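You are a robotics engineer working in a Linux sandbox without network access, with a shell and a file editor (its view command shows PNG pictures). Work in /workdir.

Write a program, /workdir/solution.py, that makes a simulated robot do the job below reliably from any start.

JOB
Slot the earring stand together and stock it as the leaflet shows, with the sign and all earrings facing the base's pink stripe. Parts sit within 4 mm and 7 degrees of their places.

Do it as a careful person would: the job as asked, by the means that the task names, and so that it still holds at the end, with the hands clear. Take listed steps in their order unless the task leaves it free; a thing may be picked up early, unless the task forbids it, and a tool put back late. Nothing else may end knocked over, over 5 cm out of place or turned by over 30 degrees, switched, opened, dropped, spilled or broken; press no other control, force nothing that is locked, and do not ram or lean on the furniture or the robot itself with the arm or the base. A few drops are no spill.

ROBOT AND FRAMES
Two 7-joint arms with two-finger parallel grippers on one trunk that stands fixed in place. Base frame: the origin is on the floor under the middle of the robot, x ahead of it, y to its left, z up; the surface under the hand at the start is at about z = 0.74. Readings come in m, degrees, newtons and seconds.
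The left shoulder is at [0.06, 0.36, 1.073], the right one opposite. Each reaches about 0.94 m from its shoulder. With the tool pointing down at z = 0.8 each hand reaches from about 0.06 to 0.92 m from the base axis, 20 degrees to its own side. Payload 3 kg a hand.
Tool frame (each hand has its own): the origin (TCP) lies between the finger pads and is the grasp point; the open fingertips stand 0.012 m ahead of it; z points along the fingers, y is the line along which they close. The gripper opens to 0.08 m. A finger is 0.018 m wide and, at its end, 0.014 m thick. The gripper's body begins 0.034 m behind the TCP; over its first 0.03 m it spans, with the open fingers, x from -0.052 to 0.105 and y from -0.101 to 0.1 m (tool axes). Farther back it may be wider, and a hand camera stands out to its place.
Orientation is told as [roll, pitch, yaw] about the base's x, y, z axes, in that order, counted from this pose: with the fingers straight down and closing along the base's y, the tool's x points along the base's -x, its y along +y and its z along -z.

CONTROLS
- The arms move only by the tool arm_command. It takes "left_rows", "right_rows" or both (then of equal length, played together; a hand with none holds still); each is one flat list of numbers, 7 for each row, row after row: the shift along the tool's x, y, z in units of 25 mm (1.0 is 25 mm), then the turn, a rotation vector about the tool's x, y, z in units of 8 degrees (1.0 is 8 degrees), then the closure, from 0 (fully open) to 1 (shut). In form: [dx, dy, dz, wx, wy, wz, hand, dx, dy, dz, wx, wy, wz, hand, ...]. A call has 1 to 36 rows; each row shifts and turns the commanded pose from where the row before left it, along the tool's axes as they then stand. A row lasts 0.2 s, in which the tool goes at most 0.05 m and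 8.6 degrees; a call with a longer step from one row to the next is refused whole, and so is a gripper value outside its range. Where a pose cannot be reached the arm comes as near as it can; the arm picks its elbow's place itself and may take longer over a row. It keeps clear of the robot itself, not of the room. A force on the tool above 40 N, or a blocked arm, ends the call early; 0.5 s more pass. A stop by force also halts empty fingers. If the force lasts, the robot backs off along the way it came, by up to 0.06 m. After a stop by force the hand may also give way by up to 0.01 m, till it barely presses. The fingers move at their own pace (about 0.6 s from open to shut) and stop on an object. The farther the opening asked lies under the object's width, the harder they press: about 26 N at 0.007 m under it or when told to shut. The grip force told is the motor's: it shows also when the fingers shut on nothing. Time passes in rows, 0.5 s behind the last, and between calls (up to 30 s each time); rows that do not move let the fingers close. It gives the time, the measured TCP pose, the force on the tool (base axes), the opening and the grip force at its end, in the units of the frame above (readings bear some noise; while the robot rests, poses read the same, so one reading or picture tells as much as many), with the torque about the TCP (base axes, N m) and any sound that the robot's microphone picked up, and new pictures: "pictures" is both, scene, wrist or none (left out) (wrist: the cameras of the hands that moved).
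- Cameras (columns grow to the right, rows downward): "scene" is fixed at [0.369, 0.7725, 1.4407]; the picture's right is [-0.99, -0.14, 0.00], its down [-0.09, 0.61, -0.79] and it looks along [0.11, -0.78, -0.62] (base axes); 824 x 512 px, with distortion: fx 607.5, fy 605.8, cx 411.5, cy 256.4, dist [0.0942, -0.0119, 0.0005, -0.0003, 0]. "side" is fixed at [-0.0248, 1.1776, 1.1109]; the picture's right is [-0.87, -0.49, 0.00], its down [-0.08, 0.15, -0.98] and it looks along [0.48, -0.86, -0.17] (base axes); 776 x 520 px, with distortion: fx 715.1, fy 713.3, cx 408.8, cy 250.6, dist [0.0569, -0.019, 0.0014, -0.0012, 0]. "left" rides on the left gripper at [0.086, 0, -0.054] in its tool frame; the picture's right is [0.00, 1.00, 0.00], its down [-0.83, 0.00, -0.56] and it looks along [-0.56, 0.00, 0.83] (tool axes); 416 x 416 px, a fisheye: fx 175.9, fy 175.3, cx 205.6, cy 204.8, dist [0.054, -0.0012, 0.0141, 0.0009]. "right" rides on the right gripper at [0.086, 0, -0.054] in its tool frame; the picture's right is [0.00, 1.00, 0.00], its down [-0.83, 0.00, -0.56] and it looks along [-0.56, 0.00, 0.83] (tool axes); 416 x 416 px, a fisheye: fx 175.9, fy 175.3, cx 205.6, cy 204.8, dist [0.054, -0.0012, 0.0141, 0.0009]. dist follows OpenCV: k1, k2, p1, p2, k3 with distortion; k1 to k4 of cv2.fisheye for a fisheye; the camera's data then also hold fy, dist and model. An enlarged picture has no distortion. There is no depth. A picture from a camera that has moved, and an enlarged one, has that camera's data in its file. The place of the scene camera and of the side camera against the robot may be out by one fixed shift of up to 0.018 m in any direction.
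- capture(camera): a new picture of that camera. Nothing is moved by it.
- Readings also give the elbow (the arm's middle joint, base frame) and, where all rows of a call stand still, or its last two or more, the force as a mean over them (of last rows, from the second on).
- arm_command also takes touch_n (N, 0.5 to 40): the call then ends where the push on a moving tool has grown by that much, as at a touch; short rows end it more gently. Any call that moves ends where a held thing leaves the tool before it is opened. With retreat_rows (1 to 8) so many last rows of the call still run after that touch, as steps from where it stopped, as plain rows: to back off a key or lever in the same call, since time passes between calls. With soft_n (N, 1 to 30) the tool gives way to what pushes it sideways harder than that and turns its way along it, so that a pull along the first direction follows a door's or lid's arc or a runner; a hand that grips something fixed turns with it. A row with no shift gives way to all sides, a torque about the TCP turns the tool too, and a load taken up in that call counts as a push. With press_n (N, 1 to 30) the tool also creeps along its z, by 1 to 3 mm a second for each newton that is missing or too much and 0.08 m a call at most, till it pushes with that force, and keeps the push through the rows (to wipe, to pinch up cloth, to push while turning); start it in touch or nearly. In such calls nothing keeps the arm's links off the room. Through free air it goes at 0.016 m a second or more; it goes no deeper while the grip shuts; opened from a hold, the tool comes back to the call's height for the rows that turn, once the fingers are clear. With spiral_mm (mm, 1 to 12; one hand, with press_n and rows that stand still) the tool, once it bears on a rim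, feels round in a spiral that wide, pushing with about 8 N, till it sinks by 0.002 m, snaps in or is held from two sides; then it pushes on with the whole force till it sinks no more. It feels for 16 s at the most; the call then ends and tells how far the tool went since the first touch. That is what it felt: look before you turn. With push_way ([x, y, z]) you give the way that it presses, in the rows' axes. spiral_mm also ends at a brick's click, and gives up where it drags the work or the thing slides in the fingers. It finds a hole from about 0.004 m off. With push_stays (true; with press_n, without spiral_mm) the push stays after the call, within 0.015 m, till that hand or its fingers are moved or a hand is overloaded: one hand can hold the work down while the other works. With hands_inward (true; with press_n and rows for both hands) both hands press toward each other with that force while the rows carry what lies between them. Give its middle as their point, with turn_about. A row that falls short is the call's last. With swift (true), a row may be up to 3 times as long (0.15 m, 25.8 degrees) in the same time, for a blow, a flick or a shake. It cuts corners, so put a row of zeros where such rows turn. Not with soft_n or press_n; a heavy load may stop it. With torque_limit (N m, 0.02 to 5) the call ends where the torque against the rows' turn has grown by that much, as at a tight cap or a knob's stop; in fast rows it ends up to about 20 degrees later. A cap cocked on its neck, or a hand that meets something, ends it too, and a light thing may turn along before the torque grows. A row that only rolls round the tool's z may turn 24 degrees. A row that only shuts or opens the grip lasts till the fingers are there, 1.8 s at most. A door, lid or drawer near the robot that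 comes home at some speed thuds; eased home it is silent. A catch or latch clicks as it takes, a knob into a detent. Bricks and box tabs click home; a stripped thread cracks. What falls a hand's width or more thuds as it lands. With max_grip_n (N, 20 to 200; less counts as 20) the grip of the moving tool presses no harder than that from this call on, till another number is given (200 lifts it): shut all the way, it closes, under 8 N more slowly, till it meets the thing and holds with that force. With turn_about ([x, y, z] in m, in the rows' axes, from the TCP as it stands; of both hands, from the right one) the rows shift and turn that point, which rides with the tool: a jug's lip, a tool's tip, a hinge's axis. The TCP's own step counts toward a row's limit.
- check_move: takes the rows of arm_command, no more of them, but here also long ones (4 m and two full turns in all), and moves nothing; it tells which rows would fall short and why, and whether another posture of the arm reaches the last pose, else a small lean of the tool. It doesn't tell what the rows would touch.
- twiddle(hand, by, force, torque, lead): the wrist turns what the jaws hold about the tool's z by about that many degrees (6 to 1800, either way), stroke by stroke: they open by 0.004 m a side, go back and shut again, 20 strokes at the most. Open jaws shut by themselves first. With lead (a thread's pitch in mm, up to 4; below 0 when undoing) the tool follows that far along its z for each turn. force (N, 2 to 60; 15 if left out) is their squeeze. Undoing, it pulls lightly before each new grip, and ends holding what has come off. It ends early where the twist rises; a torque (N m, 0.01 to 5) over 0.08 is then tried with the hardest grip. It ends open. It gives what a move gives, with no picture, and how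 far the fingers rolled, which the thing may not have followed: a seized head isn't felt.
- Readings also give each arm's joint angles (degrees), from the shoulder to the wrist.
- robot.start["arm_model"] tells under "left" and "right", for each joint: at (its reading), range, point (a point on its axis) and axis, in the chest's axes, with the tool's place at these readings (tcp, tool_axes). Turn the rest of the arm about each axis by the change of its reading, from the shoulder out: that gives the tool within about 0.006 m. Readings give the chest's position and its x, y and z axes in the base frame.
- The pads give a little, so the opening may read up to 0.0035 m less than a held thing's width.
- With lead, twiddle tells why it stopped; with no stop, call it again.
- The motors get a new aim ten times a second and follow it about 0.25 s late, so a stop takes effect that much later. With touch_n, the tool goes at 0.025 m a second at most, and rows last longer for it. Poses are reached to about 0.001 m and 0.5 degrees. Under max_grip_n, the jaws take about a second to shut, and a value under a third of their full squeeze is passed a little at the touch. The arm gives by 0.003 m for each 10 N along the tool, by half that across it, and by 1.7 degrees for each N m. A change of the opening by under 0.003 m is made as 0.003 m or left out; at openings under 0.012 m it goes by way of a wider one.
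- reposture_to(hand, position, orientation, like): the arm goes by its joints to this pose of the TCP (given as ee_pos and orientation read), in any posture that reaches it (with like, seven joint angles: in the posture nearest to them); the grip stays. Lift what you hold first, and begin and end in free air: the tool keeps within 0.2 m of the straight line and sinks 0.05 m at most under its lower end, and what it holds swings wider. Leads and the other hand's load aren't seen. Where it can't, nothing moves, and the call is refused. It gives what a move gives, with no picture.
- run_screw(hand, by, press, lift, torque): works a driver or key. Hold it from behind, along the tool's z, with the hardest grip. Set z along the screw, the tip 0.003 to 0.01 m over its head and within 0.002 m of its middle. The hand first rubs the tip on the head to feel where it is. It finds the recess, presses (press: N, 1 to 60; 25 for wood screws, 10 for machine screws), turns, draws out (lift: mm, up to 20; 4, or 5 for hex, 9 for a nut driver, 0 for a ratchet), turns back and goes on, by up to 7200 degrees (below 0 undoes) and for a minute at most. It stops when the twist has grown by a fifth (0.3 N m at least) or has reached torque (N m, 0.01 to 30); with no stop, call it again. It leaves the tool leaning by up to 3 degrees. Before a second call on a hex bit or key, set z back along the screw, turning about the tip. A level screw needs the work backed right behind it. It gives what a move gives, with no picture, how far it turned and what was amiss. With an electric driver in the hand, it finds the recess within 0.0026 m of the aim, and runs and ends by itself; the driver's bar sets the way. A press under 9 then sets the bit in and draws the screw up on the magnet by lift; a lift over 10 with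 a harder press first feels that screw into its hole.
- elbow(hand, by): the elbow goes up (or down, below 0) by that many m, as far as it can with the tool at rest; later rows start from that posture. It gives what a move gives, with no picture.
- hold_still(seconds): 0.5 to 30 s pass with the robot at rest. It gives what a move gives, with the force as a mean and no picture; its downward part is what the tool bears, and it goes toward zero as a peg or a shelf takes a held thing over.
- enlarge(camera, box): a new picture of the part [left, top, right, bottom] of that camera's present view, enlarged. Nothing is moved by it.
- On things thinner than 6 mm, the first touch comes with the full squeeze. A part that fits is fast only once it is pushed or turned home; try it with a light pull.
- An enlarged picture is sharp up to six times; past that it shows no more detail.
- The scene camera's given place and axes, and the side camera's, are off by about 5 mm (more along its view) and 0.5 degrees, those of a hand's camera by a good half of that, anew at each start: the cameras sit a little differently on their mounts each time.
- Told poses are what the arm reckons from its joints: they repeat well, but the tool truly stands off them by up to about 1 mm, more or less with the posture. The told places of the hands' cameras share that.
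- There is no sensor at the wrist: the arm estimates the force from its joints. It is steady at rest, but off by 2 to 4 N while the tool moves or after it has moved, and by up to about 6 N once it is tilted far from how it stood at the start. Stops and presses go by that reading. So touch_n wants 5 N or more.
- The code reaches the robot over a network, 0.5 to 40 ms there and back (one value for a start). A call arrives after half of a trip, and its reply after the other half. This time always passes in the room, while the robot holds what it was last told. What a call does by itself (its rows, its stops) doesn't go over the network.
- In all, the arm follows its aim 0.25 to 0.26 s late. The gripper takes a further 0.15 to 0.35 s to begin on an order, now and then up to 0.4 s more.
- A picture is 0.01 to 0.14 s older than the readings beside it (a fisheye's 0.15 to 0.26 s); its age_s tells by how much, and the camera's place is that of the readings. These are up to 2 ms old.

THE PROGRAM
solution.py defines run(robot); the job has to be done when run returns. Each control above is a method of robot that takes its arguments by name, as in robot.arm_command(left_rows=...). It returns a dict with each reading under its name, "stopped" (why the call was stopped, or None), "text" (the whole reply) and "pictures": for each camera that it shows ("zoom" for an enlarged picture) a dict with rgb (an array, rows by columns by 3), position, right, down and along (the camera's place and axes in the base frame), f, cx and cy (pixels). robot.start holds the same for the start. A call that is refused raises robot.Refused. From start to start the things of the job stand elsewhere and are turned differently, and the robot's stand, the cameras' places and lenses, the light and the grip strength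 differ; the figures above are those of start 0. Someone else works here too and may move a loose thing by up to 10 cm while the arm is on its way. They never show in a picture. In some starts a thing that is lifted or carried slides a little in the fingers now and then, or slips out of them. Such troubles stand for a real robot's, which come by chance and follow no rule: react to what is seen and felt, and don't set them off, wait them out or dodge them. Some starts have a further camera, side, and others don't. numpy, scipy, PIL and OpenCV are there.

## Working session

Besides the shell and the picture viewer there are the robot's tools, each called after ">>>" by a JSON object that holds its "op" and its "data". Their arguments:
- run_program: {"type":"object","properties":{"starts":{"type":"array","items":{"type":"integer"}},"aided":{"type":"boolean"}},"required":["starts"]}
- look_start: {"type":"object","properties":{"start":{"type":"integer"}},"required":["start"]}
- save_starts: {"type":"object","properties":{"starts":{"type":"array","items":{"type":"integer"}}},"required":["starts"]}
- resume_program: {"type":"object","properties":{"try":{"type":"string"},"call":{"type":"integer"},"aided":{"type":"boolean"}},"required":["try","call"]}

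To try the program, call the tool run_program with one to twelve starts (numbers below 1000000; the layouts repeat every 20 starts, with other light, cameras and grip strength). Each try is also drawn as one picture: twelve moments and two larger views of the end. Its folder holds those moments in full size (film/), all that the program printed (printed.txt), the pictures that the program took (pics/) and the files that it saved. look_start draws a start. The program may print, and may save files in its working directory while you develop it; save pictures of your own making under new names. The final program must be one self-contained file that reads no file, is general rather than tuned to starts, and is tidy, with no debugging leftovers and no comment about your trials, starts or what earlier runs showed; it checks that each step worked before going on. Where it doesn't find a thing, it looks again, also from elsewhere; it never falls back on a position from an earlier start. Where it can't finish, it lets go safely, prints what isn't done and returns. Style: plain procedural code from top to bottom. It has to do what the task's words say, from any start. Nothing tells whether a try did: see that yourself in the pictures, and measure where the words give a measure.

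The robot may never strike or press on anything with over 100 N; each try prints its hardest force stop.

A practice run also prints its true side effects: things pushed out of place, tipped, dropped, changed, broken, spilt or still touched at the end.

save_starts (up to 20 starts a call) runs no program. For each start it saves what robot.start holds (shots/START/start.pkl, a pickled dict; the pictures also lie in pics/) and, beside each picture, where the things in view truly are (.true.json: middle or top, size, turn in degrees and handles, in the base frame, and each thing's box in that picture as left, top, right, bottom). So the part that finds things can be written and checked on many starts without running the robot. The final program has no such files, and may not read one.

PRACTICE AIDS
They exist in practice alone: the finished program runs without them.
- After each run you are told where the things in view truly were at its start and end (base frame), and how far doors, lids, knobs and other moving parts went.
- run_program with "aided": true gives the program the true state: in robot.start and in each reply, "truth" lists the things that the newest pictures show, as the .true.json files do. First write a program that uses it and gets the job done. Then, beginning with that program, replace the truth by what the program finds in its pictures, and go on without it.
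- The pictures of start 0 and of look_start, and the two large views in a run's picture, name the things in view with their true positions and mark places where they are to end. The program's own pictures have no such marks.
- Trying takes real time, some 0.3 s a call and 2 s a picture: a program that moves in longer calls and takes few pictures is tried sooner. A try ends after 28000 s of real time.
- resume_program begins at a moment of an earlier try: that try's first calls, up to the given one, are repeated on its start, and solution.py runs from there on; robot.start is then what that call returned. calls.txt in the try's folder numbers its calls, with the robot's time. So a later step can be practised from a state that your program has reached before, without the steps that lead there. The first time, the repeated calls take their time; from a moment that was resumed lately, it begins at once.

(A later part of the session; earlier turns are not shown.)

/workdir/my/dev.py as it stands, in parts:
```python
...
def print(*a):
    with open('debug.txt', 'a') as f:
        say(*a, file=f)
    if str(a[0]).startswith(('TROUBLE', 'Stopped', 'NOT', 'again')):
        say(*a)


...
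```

```bash
cd /workdir; cat my/dev.py my/hunt.py my/h2.py my/drop.py my/e6.py my/sub.py my/st.py my/show.py my/dv.py; ls runs
```

```text
import pickle
np.set_printoptions(precision=2, suppress=True, linewidth=170)
LOG = []
say = print


def print(*a):
    with open('debug.txt', 'a') as f:
        say(*a, file=f)
    if str(a[0]).startswith(('TROUBLE', 'Stopped', 'NOT', 'again')):
        say(*a)


def track(hand):
    e = state['readings'][hand + '_elbow']
    with open('track.txt', 'a') as f:
        say(state['readings']['time'], hand, six(tool(hand) @ DOWN).round(1), e, state['readings'][hand + '_joint angles'], np.round(posture(hand, tool(hand))), file=f)
    if abs(e[1]) > 0.42:
        print('WIDE', hand, e, six(tool(hand) @ DOWN))



def note(tag, views, model, found, prior=None, pivot=None):
    pivot = prior if pivot is None else pivot
    change = np.r_[found['pose'][:3, 3], yaw_of(found['pose'])] if prior is None else six(inv(pivot) @ found['pose'] @ inv(prior) @ pivot)
    print(' ', len(LOG), tag, round(found['support'], 2), change)
    LOG.append({'tag': tag, 'views': views, 'model': model, 'pose': found['pose'], 'prior': prior, 'pivot': pivot,
                'support': found['support'], 'truth': state['readings'].get('truth'), 'time': state['readings']['time']})


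def save(name='state', log=True):
    if log:
        pickle.dump(LOG, open('log.pkl', 'wb'))
    print('SAVE', name, state['readings']['time'])
    pickle.dump({k: v for k, v in state.items() if k != 'robot'}, open(name + '.pkl', 'wb'))


def from_truth(truth):
    things = []
    for t in truth:
        pose = frame(*np.array(t['centre']) * 1000, rz=t['yaw'])
        n = t['name']
        for name, kind, model, off in (('stand base', 'base', BASE, frame(z=10)), ('stepped side', 'side', SIDE, frame(0, -9, -81.5)),
                                       ('card rail', 'rail', RAIL, frame(z=7.5)), ('header sign', 'sign', SIGN, frame(z=-26)),
                                       ('display card', 'card', CARD, frame(z=-29))):
            if name in n:
                things.append({**make(kind, model), 'pose': pose @ off, 'colour': n.split()[0] if kind == 'card' else None, 'tilt': t['tilt']})
    return things


def compare(truth):
    for t in from_truth(truth):
        m = min([x for x in state['things'] if x['kind'] == t['kind']], key=lambda x: norm(x['pose'][:3, 3] - t['pose'][:3, 3]))
        d = np.r_[apply(inv(t['pose']), m['pose'][:3, 3]), wrap(yaw_of(m['pose']) - yaw_of(t['pose'])), lean_of(m['pose']), t['tilt']]
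        if t['kind'] == 'rail':
            d[3] = (d[3] + 90) % 180 - 90
        print('CMP', t['kind'], d, 'BADCOLOUR' if m['colour'] != t['colour'] else '')


def restore(robot, path):
    state.update(pickle.load(open(path, 'rb')))
    state['robot'] = robot
    state['readings'].update(robot.start)
def fresh_edges(view, known):
    """The picture's edges, as complex numbers of doubled direction, less those of the known things."""
    image = cv2.GaussianBlur(view['picture']['rgb'].astype(np.float32), (0, 0), 0.7)
    down, right = np.gradient(image, axis=(0, 1))
    slope = ((right + 1j * down) ** 2).sum(2)
    field = slope / (abs(slope) + KNEE ** 2)
    for thing in known:
        points = outline(thing)
        spots = project(view, points[apply(inv(view['place']), points)[:, 2] > 20])
        mask = np.zeros(field.shape, np.uint8)
        spots = np.round(np.clip(spots, -2000, 2000)).astype(np.int32)
        if thing['kind'] in ('leaflet', 'card') and len(spots):
            cv2.fillConvexPoly(mask, cv2.convexHull(spots), 1)
        for spot in spots:
            cv2.circle(mask, spot.tolist(), 4, 1, -1)
        field[mask > 0] *= 0.15
    return np.dstack([field.real, field.imag]).astype(np.float32)


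KNEE = 6


def rummage(views, model, point, reach, known, count=8, N=150000):
    """Likely poses of a thing that may lie in any way within reach of a point."""
    chance = np.random.default_rng(0)
    fields = [fresh_edges(view, known) for view in views]
    middle = model['points'].mean(0)
    picked = chance.permutation(len(model['points']))
    points, ways = (model['points'] - middle)[picked].astype(np.float32), model['ways'][picked].astype(np.float32)

    def scores(turns, spots, blur, used):
        total = 0
        for view, field in zip(views, fields):
            field = cv2.GaussianBlur(field, (0, 0), blur).view(np.complex64)[..., 0]
            field = np.pad(field, 1)
            back, picture = inv(view['place']), view['picture']
            turned = (back[:3, :3] @ turns).astype(np.float32)
            x, y, z = (turned @ points[:used].T + apply(back, spots).astype(np.float32)[..., None]).transpose(1, 0, 2)
            dx, dy, dz = (turned @ ways[:used].T).transpose(1, 0, 2)
            along = ((dx * z - x * dz) + 1j * (dy * z - y * dz)) ** 2
            row = np.clip(picture['cy'] + picture['f'] * y / z + 1.5, 0, len(field) - 1).astype(int)
            column = np.clip(picture['cx'] + picture['f'] * x / z + 1.5, 0, field.shape[1] - 1).astype(int)
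            total = total - (field[row, column] * along.conj() / (abs(along) + 0.1 * z * z)).real.mean(1)
        return total

    thin = np.eye(3)[np.argmin(np.ptp(points, axis=0))]
    flat = Rotation.align_vectors([(0, 0, 1)], [thin])[0]
    tips = chance.normal(size=(N, 3)) * chance.uniform(0, 0.6, (N, 1)) + chance.integers(2, size=(N, 1)) * [np.pi, 0, 0] * 0
    turns = (Rotation.from_euler('z', chance.uniform(0, 7, (N, 1))) * Rotation.from_rotvec(tips)
             * Rotation.from_euler('x', np.pi * chance.integers(2, size=(N, 1))) * flat).as_matrix()
    low = (turns[:, 2] @ points.T).min(1)
    spots = np.c_[point[:2] + chance.normal(size=(N, 2)) * reach / 2, TABLE - low + chance.exponential(20, N)]
    score = np.concatenate([scores(turns[k:k + 10000], spots[k:k + 10000], 6, 40) for k in range(0, N, 10000)])
    for keep, blur, tries in ((1500, 6, 12), (1000, 5, 12), (600, 4, 20), (400, 3, 25), (300, 3, 25), (200, 2, 40), (200, 2, 40), (100, 1.3, 60), (100, 1.3, 60)):
        best = np.argsort(-score)[:keep]
        size = blur * chance.uniform(0.1, 1.2, (keep, tries, 1)) * (np.arange(tries) > 0)[:, None]
        moves = chance.normal(size=(keep, tries, 6)) * size * (1, 1, 1, 0.015, 0.015, 0.01)
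        turns = Rotation.from_rotvec(moves[..., 3:].reshape(-1, 3)).as_matrix() @ turns[best].repeat(tries, 0)
        spots = (spots[best][:, None] + moves[..., :3]).reshape(-1, 3)
        score = scores(turns, spots, blur, 120) - ((turns[:, 2] @ points.T).min(1) + spots[:, 2] < TABLE - 4)
        best = score.reshape(keep, tries).argmax(1) + np.arange(keep) * tries
        turns, spots, score = turns[best], spots[best], score[best]
    poses = []
    for index in np.argsort(-score):
        pose = frame(*spots[index])
        pose[:3, :3] = turns[index]
        pose = pose @ frame(*-middle)
        if len(poses) < count and all(abs(apply(pose, points) - apply(other, points)).max() > 10 for other in poses):
            poses.append(pose)
    return poses
exec(open('my/dv.py').read()); exec(open('my/hunt.py').read())
from multiprocessing import Pool
D=[(f[-16:-9],d) for f in sorted(glob.glob('runs/%s_*/hunt.pkl'%sys.argv[1])) for d in pickle.load(open(f,'rb'))]
MID={'side':(0,9,81.5),'rail':(0,0,-7.5),'sign':(0,0,26)}
NAME={'side':'stepped side','rail':'card rail','sign':'header sign'}
def one(k):
    n,d=D[k]; t0=time.time(); model={'side':SIDE,'rail':RAIL,'sign':SIGN}[d['kind']]
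    state['things']=d['things']
    poses=rummage(d['views'],model,d['point'],150,d['things'])
    t1=time.time()
    fits=[fit(d['views'],model,p,(3,3,3,2,2,2),solids_around([]),pivot=p@frame(*MID[d['kind']])) for p in poses]
    tr=[t for t in d['truth'] if t['name']==NAME[d['kind']]]
    def err(f): 
        c=apply(f['pose'],MID[d['kind']]); t=min(tr,key=lambda t:norm(c-np.array(t['centre'])*1000)); return norm(c-np.array(t['centre'])*1000),t['tilt']
    b=max(fits,key=lambda f:f['support'])
    s='%d %s %s best %.2f err %.0f tilt %d/%d | '%(k,n,d['kind'],b['support'],*err(b),lean_of(b['pose']))+' '.join('%.2f:%.0f'%(f['support'],err(f)[0]) for f in fits)+' t %.1f %.1f'%(t1-t0,time.time()-t1)
    im=cv2.resize(draw(d['views'][1],model,b['pose'],sc=1.5),(312,312),interpolation=cv2.INTER_AREA); cv2.putText(im,'%d %.2f'%(k,b['support']),(4,14),0,0.5,(0,255,255),1)
    return s,im
with Pool(int(os.cpu_count())) as p: R=p.map(one,range(len(D)),1)
for s,_ in R: print(s)
tile([im for _,im in R],5)
plain_call = call
DROPS = {'lift': 0, 'rows': None, 'plan': {}}


def call(control, **arguments):
    for hand in OTHER:
        rows, thing = arguments.get(hand + '_rows'), state.get('held', {}).get(hand)
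        if control == 'arm_command' and rows and thing:
            if DROPS.get('thing') is not thing:
                DROPS['thing'] = thing
                DROPS['lift'] += 1
                DROPS['rows'] = DROPS['plan'].get(DROPS['lift'])
            if DROPS['rows'] is not None and 'touch_n' not in arguments:
                rows = np.reshape(rows, (-1, 7)).copy()
                if DROPS['rows'] < len(rows):
                    rows = rows[:DROPS['rows'] + 4]
                    rows[DROPS['rows']:, 6] = 0.3
                    plain_call(control, **{hand + '_rows': rows.ravel().tolist()})
                    plain_call(control, **{hand + '_rows': [0, 0, 0, 0, 0, 0, 0.3]})
                    reply = plain_call(control, **{hand + '_rows': [0, 0, 0, 0, 0, 0, 1]})
                    print('INJECT', thing['kind'], DROPS['lift'], six(tool(hand) @ DOWN))
                    DROPS['rows'] = DROPS['thing'] = None
                    return {**reply, 'stopped': 'the held thing left the tool'}
                DROPS['rows'] -= len(rows)
    return plain_call(control, **arguments)
def hunt_views(hand, point):
    views = []
    x, y, _ = point - shoulder(hand)
    heading = np.degrees(np.arctan2(y, x))
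    for back, aside in ((-30, 0), (110, 100), (110, -100)):
        pose = watching((*point[:2], TABLE), heading, 340, back) @ frame(y=aside)
        while clearance(pose, hand_blocks(80), obstacles()) < 25 or posture(hand, pose)[0] < 260:
            pose = raised(pose, 15)
        go(hand, pose)
        views.append(look(hand, corners(np.add((-170, 170, -170, 170), np.repeat(point[:2], 2)), TABLE + 20), margin=0))
    return views


def run(robot):
    begin(robot)
    rng = np.random.default_rng(int(robot.start['right_ee_pos'][0] * 1e4) + int(robot.start['pictures']['scene']['rgb'].sum()))
    steps = leaflet_steps()[:6]
    from_any_vantage(survey)
    mode = rng.integers(4)
    dropping = [{1, 2, 3, 6}, {2, 3, 4, 6}, {3, 4, 5, 6}, {5, 6}][mode]
    DROPS['plan'] = {k: int(rng.integers(5, 16)) for k in dropping}
    print('PLAN', DROPS['plan'])
    data = []
    for k, (name, kind, colour, places) in enumerate(steps):
        choice = plan(loose(kind), stand(), places)
        if not choice:
            continue
        hand, thing, grasp, place = choice
        try:
            take(hand, thing, grasp)
            put(hand, place)
        except Trouble as trouble:
            print('T', trouble)
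            if 'slipped' not in str(trouble):
                break
            state['things'] = [t for t in state['things'] if t is not thing]
            state['opening'][hand] = 80
            point = tool(hand)[:3, 3]
            views = hunt_views(hand, point)
            data.append({'kind': kind, 'views': views, 'point': point, 'truth': state['readings'].get('truth'),
                         'things': pickle.loads(pickle.dumps(state['things']))})
            pickle.dump(data, open('hunt.pkl', 'wb'))
def sub(path, *pairs):
    s=open(path).read()
    for a,b in zip(pairs[::2],pairs[1::2]):
        assert a in s, (path,a)
        s=s.replace(a,b)
    open(path,'w').write(s)
def between(path, a, b, new):
    s=open(path).read()
    i=s.index(a); j=s.index(b,i) if b else len(s)
    open(path,'w').write(s[:i]+new+s[j:])
import sys,re,glob
for d in sorted(glob.glob('/workdir/runs/%s_*'%sys.argv[1])):
    k='';out=[];n=0;miss=0;wide=0
    for l in open(d+'/debug.txt'):
        if l.startswith('PLAN'): k=l.split()[2]; n+=1
        m=re.match(r'\s+(\d+) own (\S+) (\S+) \[(.*)\]',l)
        if m:
            v=[float(x) for x in m.group(4).split()]
            if abs(v[2])>1.6 or abs(v[0])>1.2 or abs(v[4])>1.2 or float(m.group(3))<0.45 or float(m.group(2))<0.45: out.append('%s#%s %s/%s x%.1f z%.1f t%.1f'%(k,m.group(1),m.group(2),m.group(3),v[0],v[2],v[4]))
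        if l.startswith('MISS'): out.append('MISS '+k)
        if l.startswith('SHORT'): out.append(l.strip()[:200])
        if l.startswith('   settle 7'): out.append('UNSETTLED')
        if 'slipped' in l and l.startswith('TROUBLE'): out.append('DROP %s lift %d'%(k,n))
        if l.startswith('WIDE right'): wide=min(wide,float(l.split(',')[1]))
    print(d[-8:],wide,' | '.join(out))
exec(open('/workdir/my/dv.py').read())
run=glob.glob('/workdir/runs/'+sys.argv[1].replace(':','_start').zfill(3)+('' if ':' in sys.argv[1] else '_*'))[0]
L=pickle.load(open(run+'/log.pkl','rb'))
n=int(sys.argv[2]); sc=float(sys.argv[3]); ims=[]
for a in sys.argv[4:]:
    l=L[int(a.rstrip('r'))]
    for v in l['views']:
        if a.endswith('r') or l.get('model') is None: im=cv2.resize(v['picture']['rgb'][...,::-1].copy(),None,fx=sc,fy=sc,interpolation=cv2.INTER_CUBIC)
        else: im=draw(v,l['model'],l['pose'],sc=sc)
        cv2.putText(im,a+' '+l['tag']+' %.2f'%l.get('support',0),(4,14),0,0.5,(0,255,255),1); ims.append(im)
tile(ims,n)
import sys,pickle,time,glob,os
src=''.join(open(f).read() for f in sorted(glob.glob('/workdir/src/*.py')))
exec(compile(src,'sol','exec'))
np.set_printoptions(precision=2,suppress=True,linewidth=180)
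def told(p):
    T=np.eye(4); T[:3,:3]=Rotation.from_matrix(np.c_[p['right'],p['down'],p['along']]).as_matrix(); T[:3,3]=np.array(p['position'])*1000; return T
def draw(view,model,pose,solids=(),marks=None,sc=2):
    im=cv2.resize(view['picture']['rgb'][...,::-1].copy(),None,fx=sc,fy=sc,interpolation=cv2.INTER_CUBIC)
    e=edge_evidence(view,model,pose,pose,np.ones(6)*0.01,list(solids))
    if e is not None:
        _,w=matches(e,np.zeros((1,6)),1.5)
        for s,k in zip(e['spots'],w[0]):
            cv2.circle(im,tuple(np.round(((s+0.5)*sc-0.5)*16).astype(int).tolist()),20,(0,255,0) if k>0.3 else (255,0,255),-1,cv2.LINE_AA,4)
    return im
def tile(ims,n,path='/workdir/my/a.png'):
    H=max(i.shape[0] for i in ims); W=max(i.shape[1] for i in ims); rows=(len(ims)+n-1)//n
    m=np.zeros((H*rows,W*n,3),np.uint8)
    for k,i in enumerate(ims): m[k//n*H:k//n*H+i.shape[0],k%n*W:k%n*W+i.shape[1]]=i
    cv2.imwrite(path,m)
002_start6
003_start0
004_start0
005_start0
006_start0
007_start0
008_start0
009_start0
010_start0
011_start11
011_start5
012_start20
012_start22
012_start24
012_start25
012_start27
012_start31
012_start33
012_start35
012_start36
012_start39
013_start22
013_start33
014_start22
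014_start25
014_start33
014_start39
015_start22
015_start24
015_start27
015_start31
015_start33
015_start39
016_start43
016_start44
016_start47
016_start51
016_start54
016_start55
016_start56
016_start58
017_start61
017_start63
017_start66
017_start68
017_start69
017_start70
017_start72
017_start77
018_start16
019_start80
019_start81
019_start85
019_start90
019_start92
019_start93
019_start94
019_start95
```

View /workdir/start0/pics/000_scene.png

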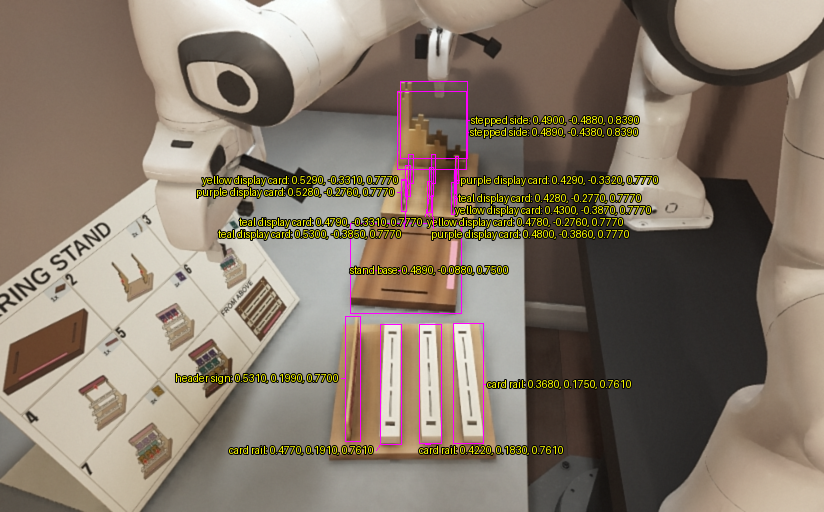

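```bash
cd /workdir; cat my/o3.py; cat my/p1.py; grep -c "NOT SEATED" runs/01[67]_*/debug.txt | grep -v ":0"; grep -h " after " runs/01[67]_*/debug.txt | awk '{print $3}' | sort -n | head -8 | tr '\n' ' '; echo; python3 - <<'P'
import json,glob
for n in range(20):
    t=json.load(open(glob.glob('/workdir/shots/%d/pics/*scene.true.json'%n)[0] if glob.glob('/workdir/shots/%d/pics/*scene.true.json'%n) else glob.glob('/workdir/shots/%d/**/*.true.json'%n,recursive=True)[0]))
    t=t if isinstance(t,list) else t.get('things',t)
    print(n,[(x['name'][:6],[int(v*1000) for v in x['centre'][:2]],x['yaw']) for x in t if x['name'] in('header sign','stand base')], [( [int(v*1000) for v in x['centre'][:2]],x['yaw']) for x in t if x['name']=='stepped side'][:1])
P
```

```text
exec(open('my/dv.py').read())
rows=pickle.load(open('my/own.pkl','rb'))
SIGN2=shape([((a, y, b), (c, y, d)) for (a, b), (c, d) in ring(SIGN_OUTLINE)[1:] + [((-92, 52), (92, 52))] for y in (-2, 2)],SIGN['solids'][0][1],5)
for kind in sys.argv[1:]:
  for r in rows:
    if r['kind']!=kind: continue
    v=dict(r['view']); hold=inv(v['tool'])@r['prior']
    v['solids']=[(v['tool'],v['solids'][0][1][len(HAND_BODY):])]
    pivot = v['tool'] @ frame(ry=np.degrees(np.arctan2(-hold[0, 2], -hold[2, 2])))
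    model={'side':SIDE,'sign':SIGN2,'rail':RAIL,'card':CARD}[kind]
    out=[]
    if kind=='rail':
        f=fit_widely([v],model,r['prior'],(0.7,0.4,2,0.1,0.8,0.1),pivot=pivot,factors=[(1,1,k,1,1,1) for k in (1,2.5,6)]); out.append(f)
    else:
        a=fit([v], model, r['prior'], (0, 0.4, 0, 0.1, 0, 0.1), pivot=pivot)
        f=fit_widely([v],model,a['pose'],(0.3,0.2,2,0.1,0.2,0.1),pivot=pivot,factors=[(1,1,k,1,1,1) for k in (1,2.5,6)]); out.append(f)
        if kind!='sign':
            ends = abs(model['ways'] @ hold[1, :3]) > 0.9
            m2 = {**model, 'points': model['points'][ends].repeat(3, 0), 'ways': model['ways'][ends].repeat(3, 0)}
            f=fit_widely([v],m2,a['pose'],(0.3,0,2,0,0.2,0),pivot=pivot,factors=[(1,1,k,1,1,1) for k in (1,2.5,6)]); out.append(f)
    e=lambda p:apply(p,r['mid'])[2]-r['true'][2]
    print(r['run'],r['i'],kind,'prior %.1f old %.1f |'%(e(r['prior']),e(r['old'])),' | '.join('%.1f (%.2f) x%.1f t%.1f'%(e(f['pose']),f['support'],*six(inv(pivot)@f['pose']@inv(r['prior'])@pivot)[[0,4]]) for f in out))
exec(open('my/dv.py').read()); exec(open('my/dev.py').read()); print=say
import json
class R: pass
for s in map(int,sys.argv[1:]):
    st=pickle.load(open(f'shots/{s}/start.pkl','rb'))
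    truth={}
    for f in glob.glob(f'shots/{s}/pics/*.true.json'):
        for t in json.load(open(f))['things']: truth[(t['name'],tuple(t['centre']))]=t
    th=from_truth(list(truth.values()))
    state.update({'readings':dict(st),'held':{'left':None,'right':None}})
    base=[t for t in th if t['kind']=='base'][0]; sign=[t for t in th if t['kind']=='sign'][0]
    cards=[t for t in th if t['kind']=='card']; c=np.mean([t['pose'][:3,3] for t in cards],0)
    state['things']=[base,{**make('card tray',CARD_TRAY),'pose':frame(c[0],c[1],758,rz=yaw_of(cards[0]['pose']))},{**make('sign tray',SIGN_TRAY),'pose':sign['pose']}]+[t for t in th if t is not base]
    print('---',s,[t['tilt'] for t in th if t['kind']=='rail'])
    for name,kind,colour,places in leaflet_steps()[:6]:
        t0=time.time()
        ch=plan([p for p in loose(kind) if p['colour']==colour],base,places)
        if not ch: print('NONE',kind); ch=(0,loose(kind)[0],0,places[0])
        ch[1].update({'on':base,'place':ch[3],'pose':base['pose']@ch[3]})
        if time.time()-t0>3: print('   slow',time.time()-t0)
runs/016_start56/debug.txt:1
0.36 0.52 0.53 0.69 0.7 0.72 0.73 0.73 
0 [('stand ', [489, -88], -88.0), ('header', [531, 199], -82.0)] [([489, -438], -89.0)]
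1 [('stand ', [501, -47], -96.0), ('header', [537, 233], -98.0)] [([483, -392], -85.0)]
2 [('stand ', [402, -28], -75.0), ('header', [516, 284], -82.0)] [([464, -392], -81.0)]
3 [('stand ', [391, -6], 178.0), ('header', [482, 241], -85.0)] [([441, -393], -82.0)]
4 [('stand ', [590, -49], 168.0), ('header', [687, 209], -97.0)] [([639, -387], -90.0)]
5 [('stand ', [632, -39], -88.0), ('header', [691, 212], -105.0)] [([631, -387], -91.0)]
6 [('stand ', [442, -106], -91.0), ('header', [513, 171], -81.0)] [([418, -485], -93.0)]
7 [('stand ', [415, 6], -92.0), ('header', [515, 301], -85.0)] [([439, -337], -90.0)]
8 [('stand ', [435, -80], -96.0), ('header', [493, 196], -96.0)] [([417, -437], -85.0)]
9 [('stand ', [425, -32], -97.0), ('header', [504, 226], -95.0)] [([444, -386], -87.0)]
10 [('stand ', [499, 52], -84.0), ('header', [543, 311], -103.0)] [([507, -288], -86.0)]
11 [('stand ', [486, 58], 96.0), ('header', [568, 336], -87.0)] [([521, -286], -94.0)]
12 [('stand ', [646, -55], -84.0), ('header', [704, 225], -97.0)] [([642, -388], -90.0)]
13 [('stand ', [514, -80], -4.0), ('header', [662, 236], -79.0)] [([589, -437], -90.0)]
14 [('stand ', [532, -6], -93.0), ('header', [575, 270], -95.0)] [([566, -340], -86.0)]
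15 [('stand ', [415, 79], 175.0), ('header', [537, 360], -81.0)] [([489, -287], -90.0)]
16 [('stand ', [668, -83], -92.0), ('header', [744, 198], -107.0)] [([728, -437], -85.0)]
17 [('stand ', [647, -53], -90.0), ('header', [685, 214], -94.0)] [([668, -386], -87.0)]
18 [('stand ', [367, -98], -88.0), ('header', [517, 184], -97.0)] [([450, -438], -78.0)]
19 [('stand ', [602, -33], -168.0), ('header', [707, 246], -93.0)] [([660, -390], -72.0)]
```

```bash
cd /workdir; time python3 my/h2.py 019 2>&1 | cut -c1-150
```

```text
0 start80 side best 0.70 err 1 tilt 90/90 | 0.70:1 0.70:1 0.30:18 0.28:19 0.23:188 0.17:215 0.36:40 0.17:267 t 3.4 1.1
1 start80 rail best 0.93 err 1 tilt 180/179 | 0.30:396 0.41:421 0.93:1 0.47:413 0.37:419 0.33:414 0.73:1 0.93:1 t 2.9 0.9
2 start80 rail best 0.54 err 265 tilt 90/157 | 0.48:262 0.50:261 0.54:265 0.49:255 0.46:253 0.28:240 0.41:259 0.49:264 t 2.8 0.7
3 start80 sign best 0.45 err 945 tilt 90/49 | 0.45:945 0.39:948 0.28:953 0.26:937 0.32:957 0.30:963 0.27:946 0.30:933 t 2.5 0.7
4 start81 rail best 0.86 err 0 tilt 0/0 | 0.86:0 0.84:1 0.83:1 0.86:1 0.82:1 0.79:1 0.86:0 0.77:1 t 2.8 0.9
5 start81 sign best 0.81 err 0 tilt 90/87 | 0.78:0 0.81:0 0.70:1 0.81:0 0.81:0 0.81:0 0.81:0 0.80:0 t 2.7 0.8
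6 start90 side best 0.22 err 20 tilt 90/90 | 0.22:36 0.22:20 0.22:28 0.19:31 0.14:43 0.21:25 0.19:50 0.18:35 t 3.0 1.2
7 start90 side best 0.67 err 1 tilt 90/89 | 0.67:1 0.18:58 0.34:32 0.40:11 0.19:79 0.25:40 0.17:53 0.12:105 t 3.2 1.1
8 start90 rail best 0.83 err 2 tilt 19/17 | 0.75:2 0.69:3 0.81:2 0.70:3 0.80:2 0.76:2 0.69:3 0.83:2 t 2.6 0.9
9 start90 sign best 0.48 err 166 tilt 113/142 | 0.48:166 0.41:168 0.40:152 0.33:142 0.43:168 0.42:152 0.29:145 0.44:170 t 2.9 0.8
10 start94 side best 0.74 err 2 tilt 90/90 | 0.74:2 0.74:2 0.74:2 0.74:2 0.74:2 0.74:2 0.48:20 0.74:2 t 3.3 1.1
11 start94 rail best 0.92 err 1 tilt 9/9 | 0.92:1 0.72:17 0.92:1 0.91:1 0.71:17 0.92:1 0.88:1 0.78:24 t 2.8 0.9
12 start94 rail best 0.92 err 1 tilt 18/17 | 0.92:1 0.91:1 0.92:1 0.35:57 0.63:2 0.91:1 0.56:3 0.62:1 t 2.9 1.0
13 start95 side best 0.68 err 1 tilt 59/58 | 0.68:1 0.68:1 0.67:1 0.68:1 0.42:1 0.67:1 0.67:1 0.51:1 t 3.0 1.2
14 start95 rail best 0.83 err 0 tilt 3/2 | 0.82:1 0.82:1 0.78:1 0.82:1 0.83:0 0.78:1 0.83:0 t 2.7 0.8
15 start95 rail best 0.88 err 1 tilt 7/6 | 0.88:1 0.88:1 0.88:1 0.88:1 0.86:1 0.88:1 0.88:1 0.88:1 t 2.6 1.0
16 start95 sign best 0.78 err 1 tilt 7/7 | 0.51:5 0.52:4 0.78:1 0.36:9 0.40:17 0.33:11 0.28:19 0.41:5 t 2.2 0.4
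real	0m33.605s
user	0m59.794s
sys	0m4.900s
```

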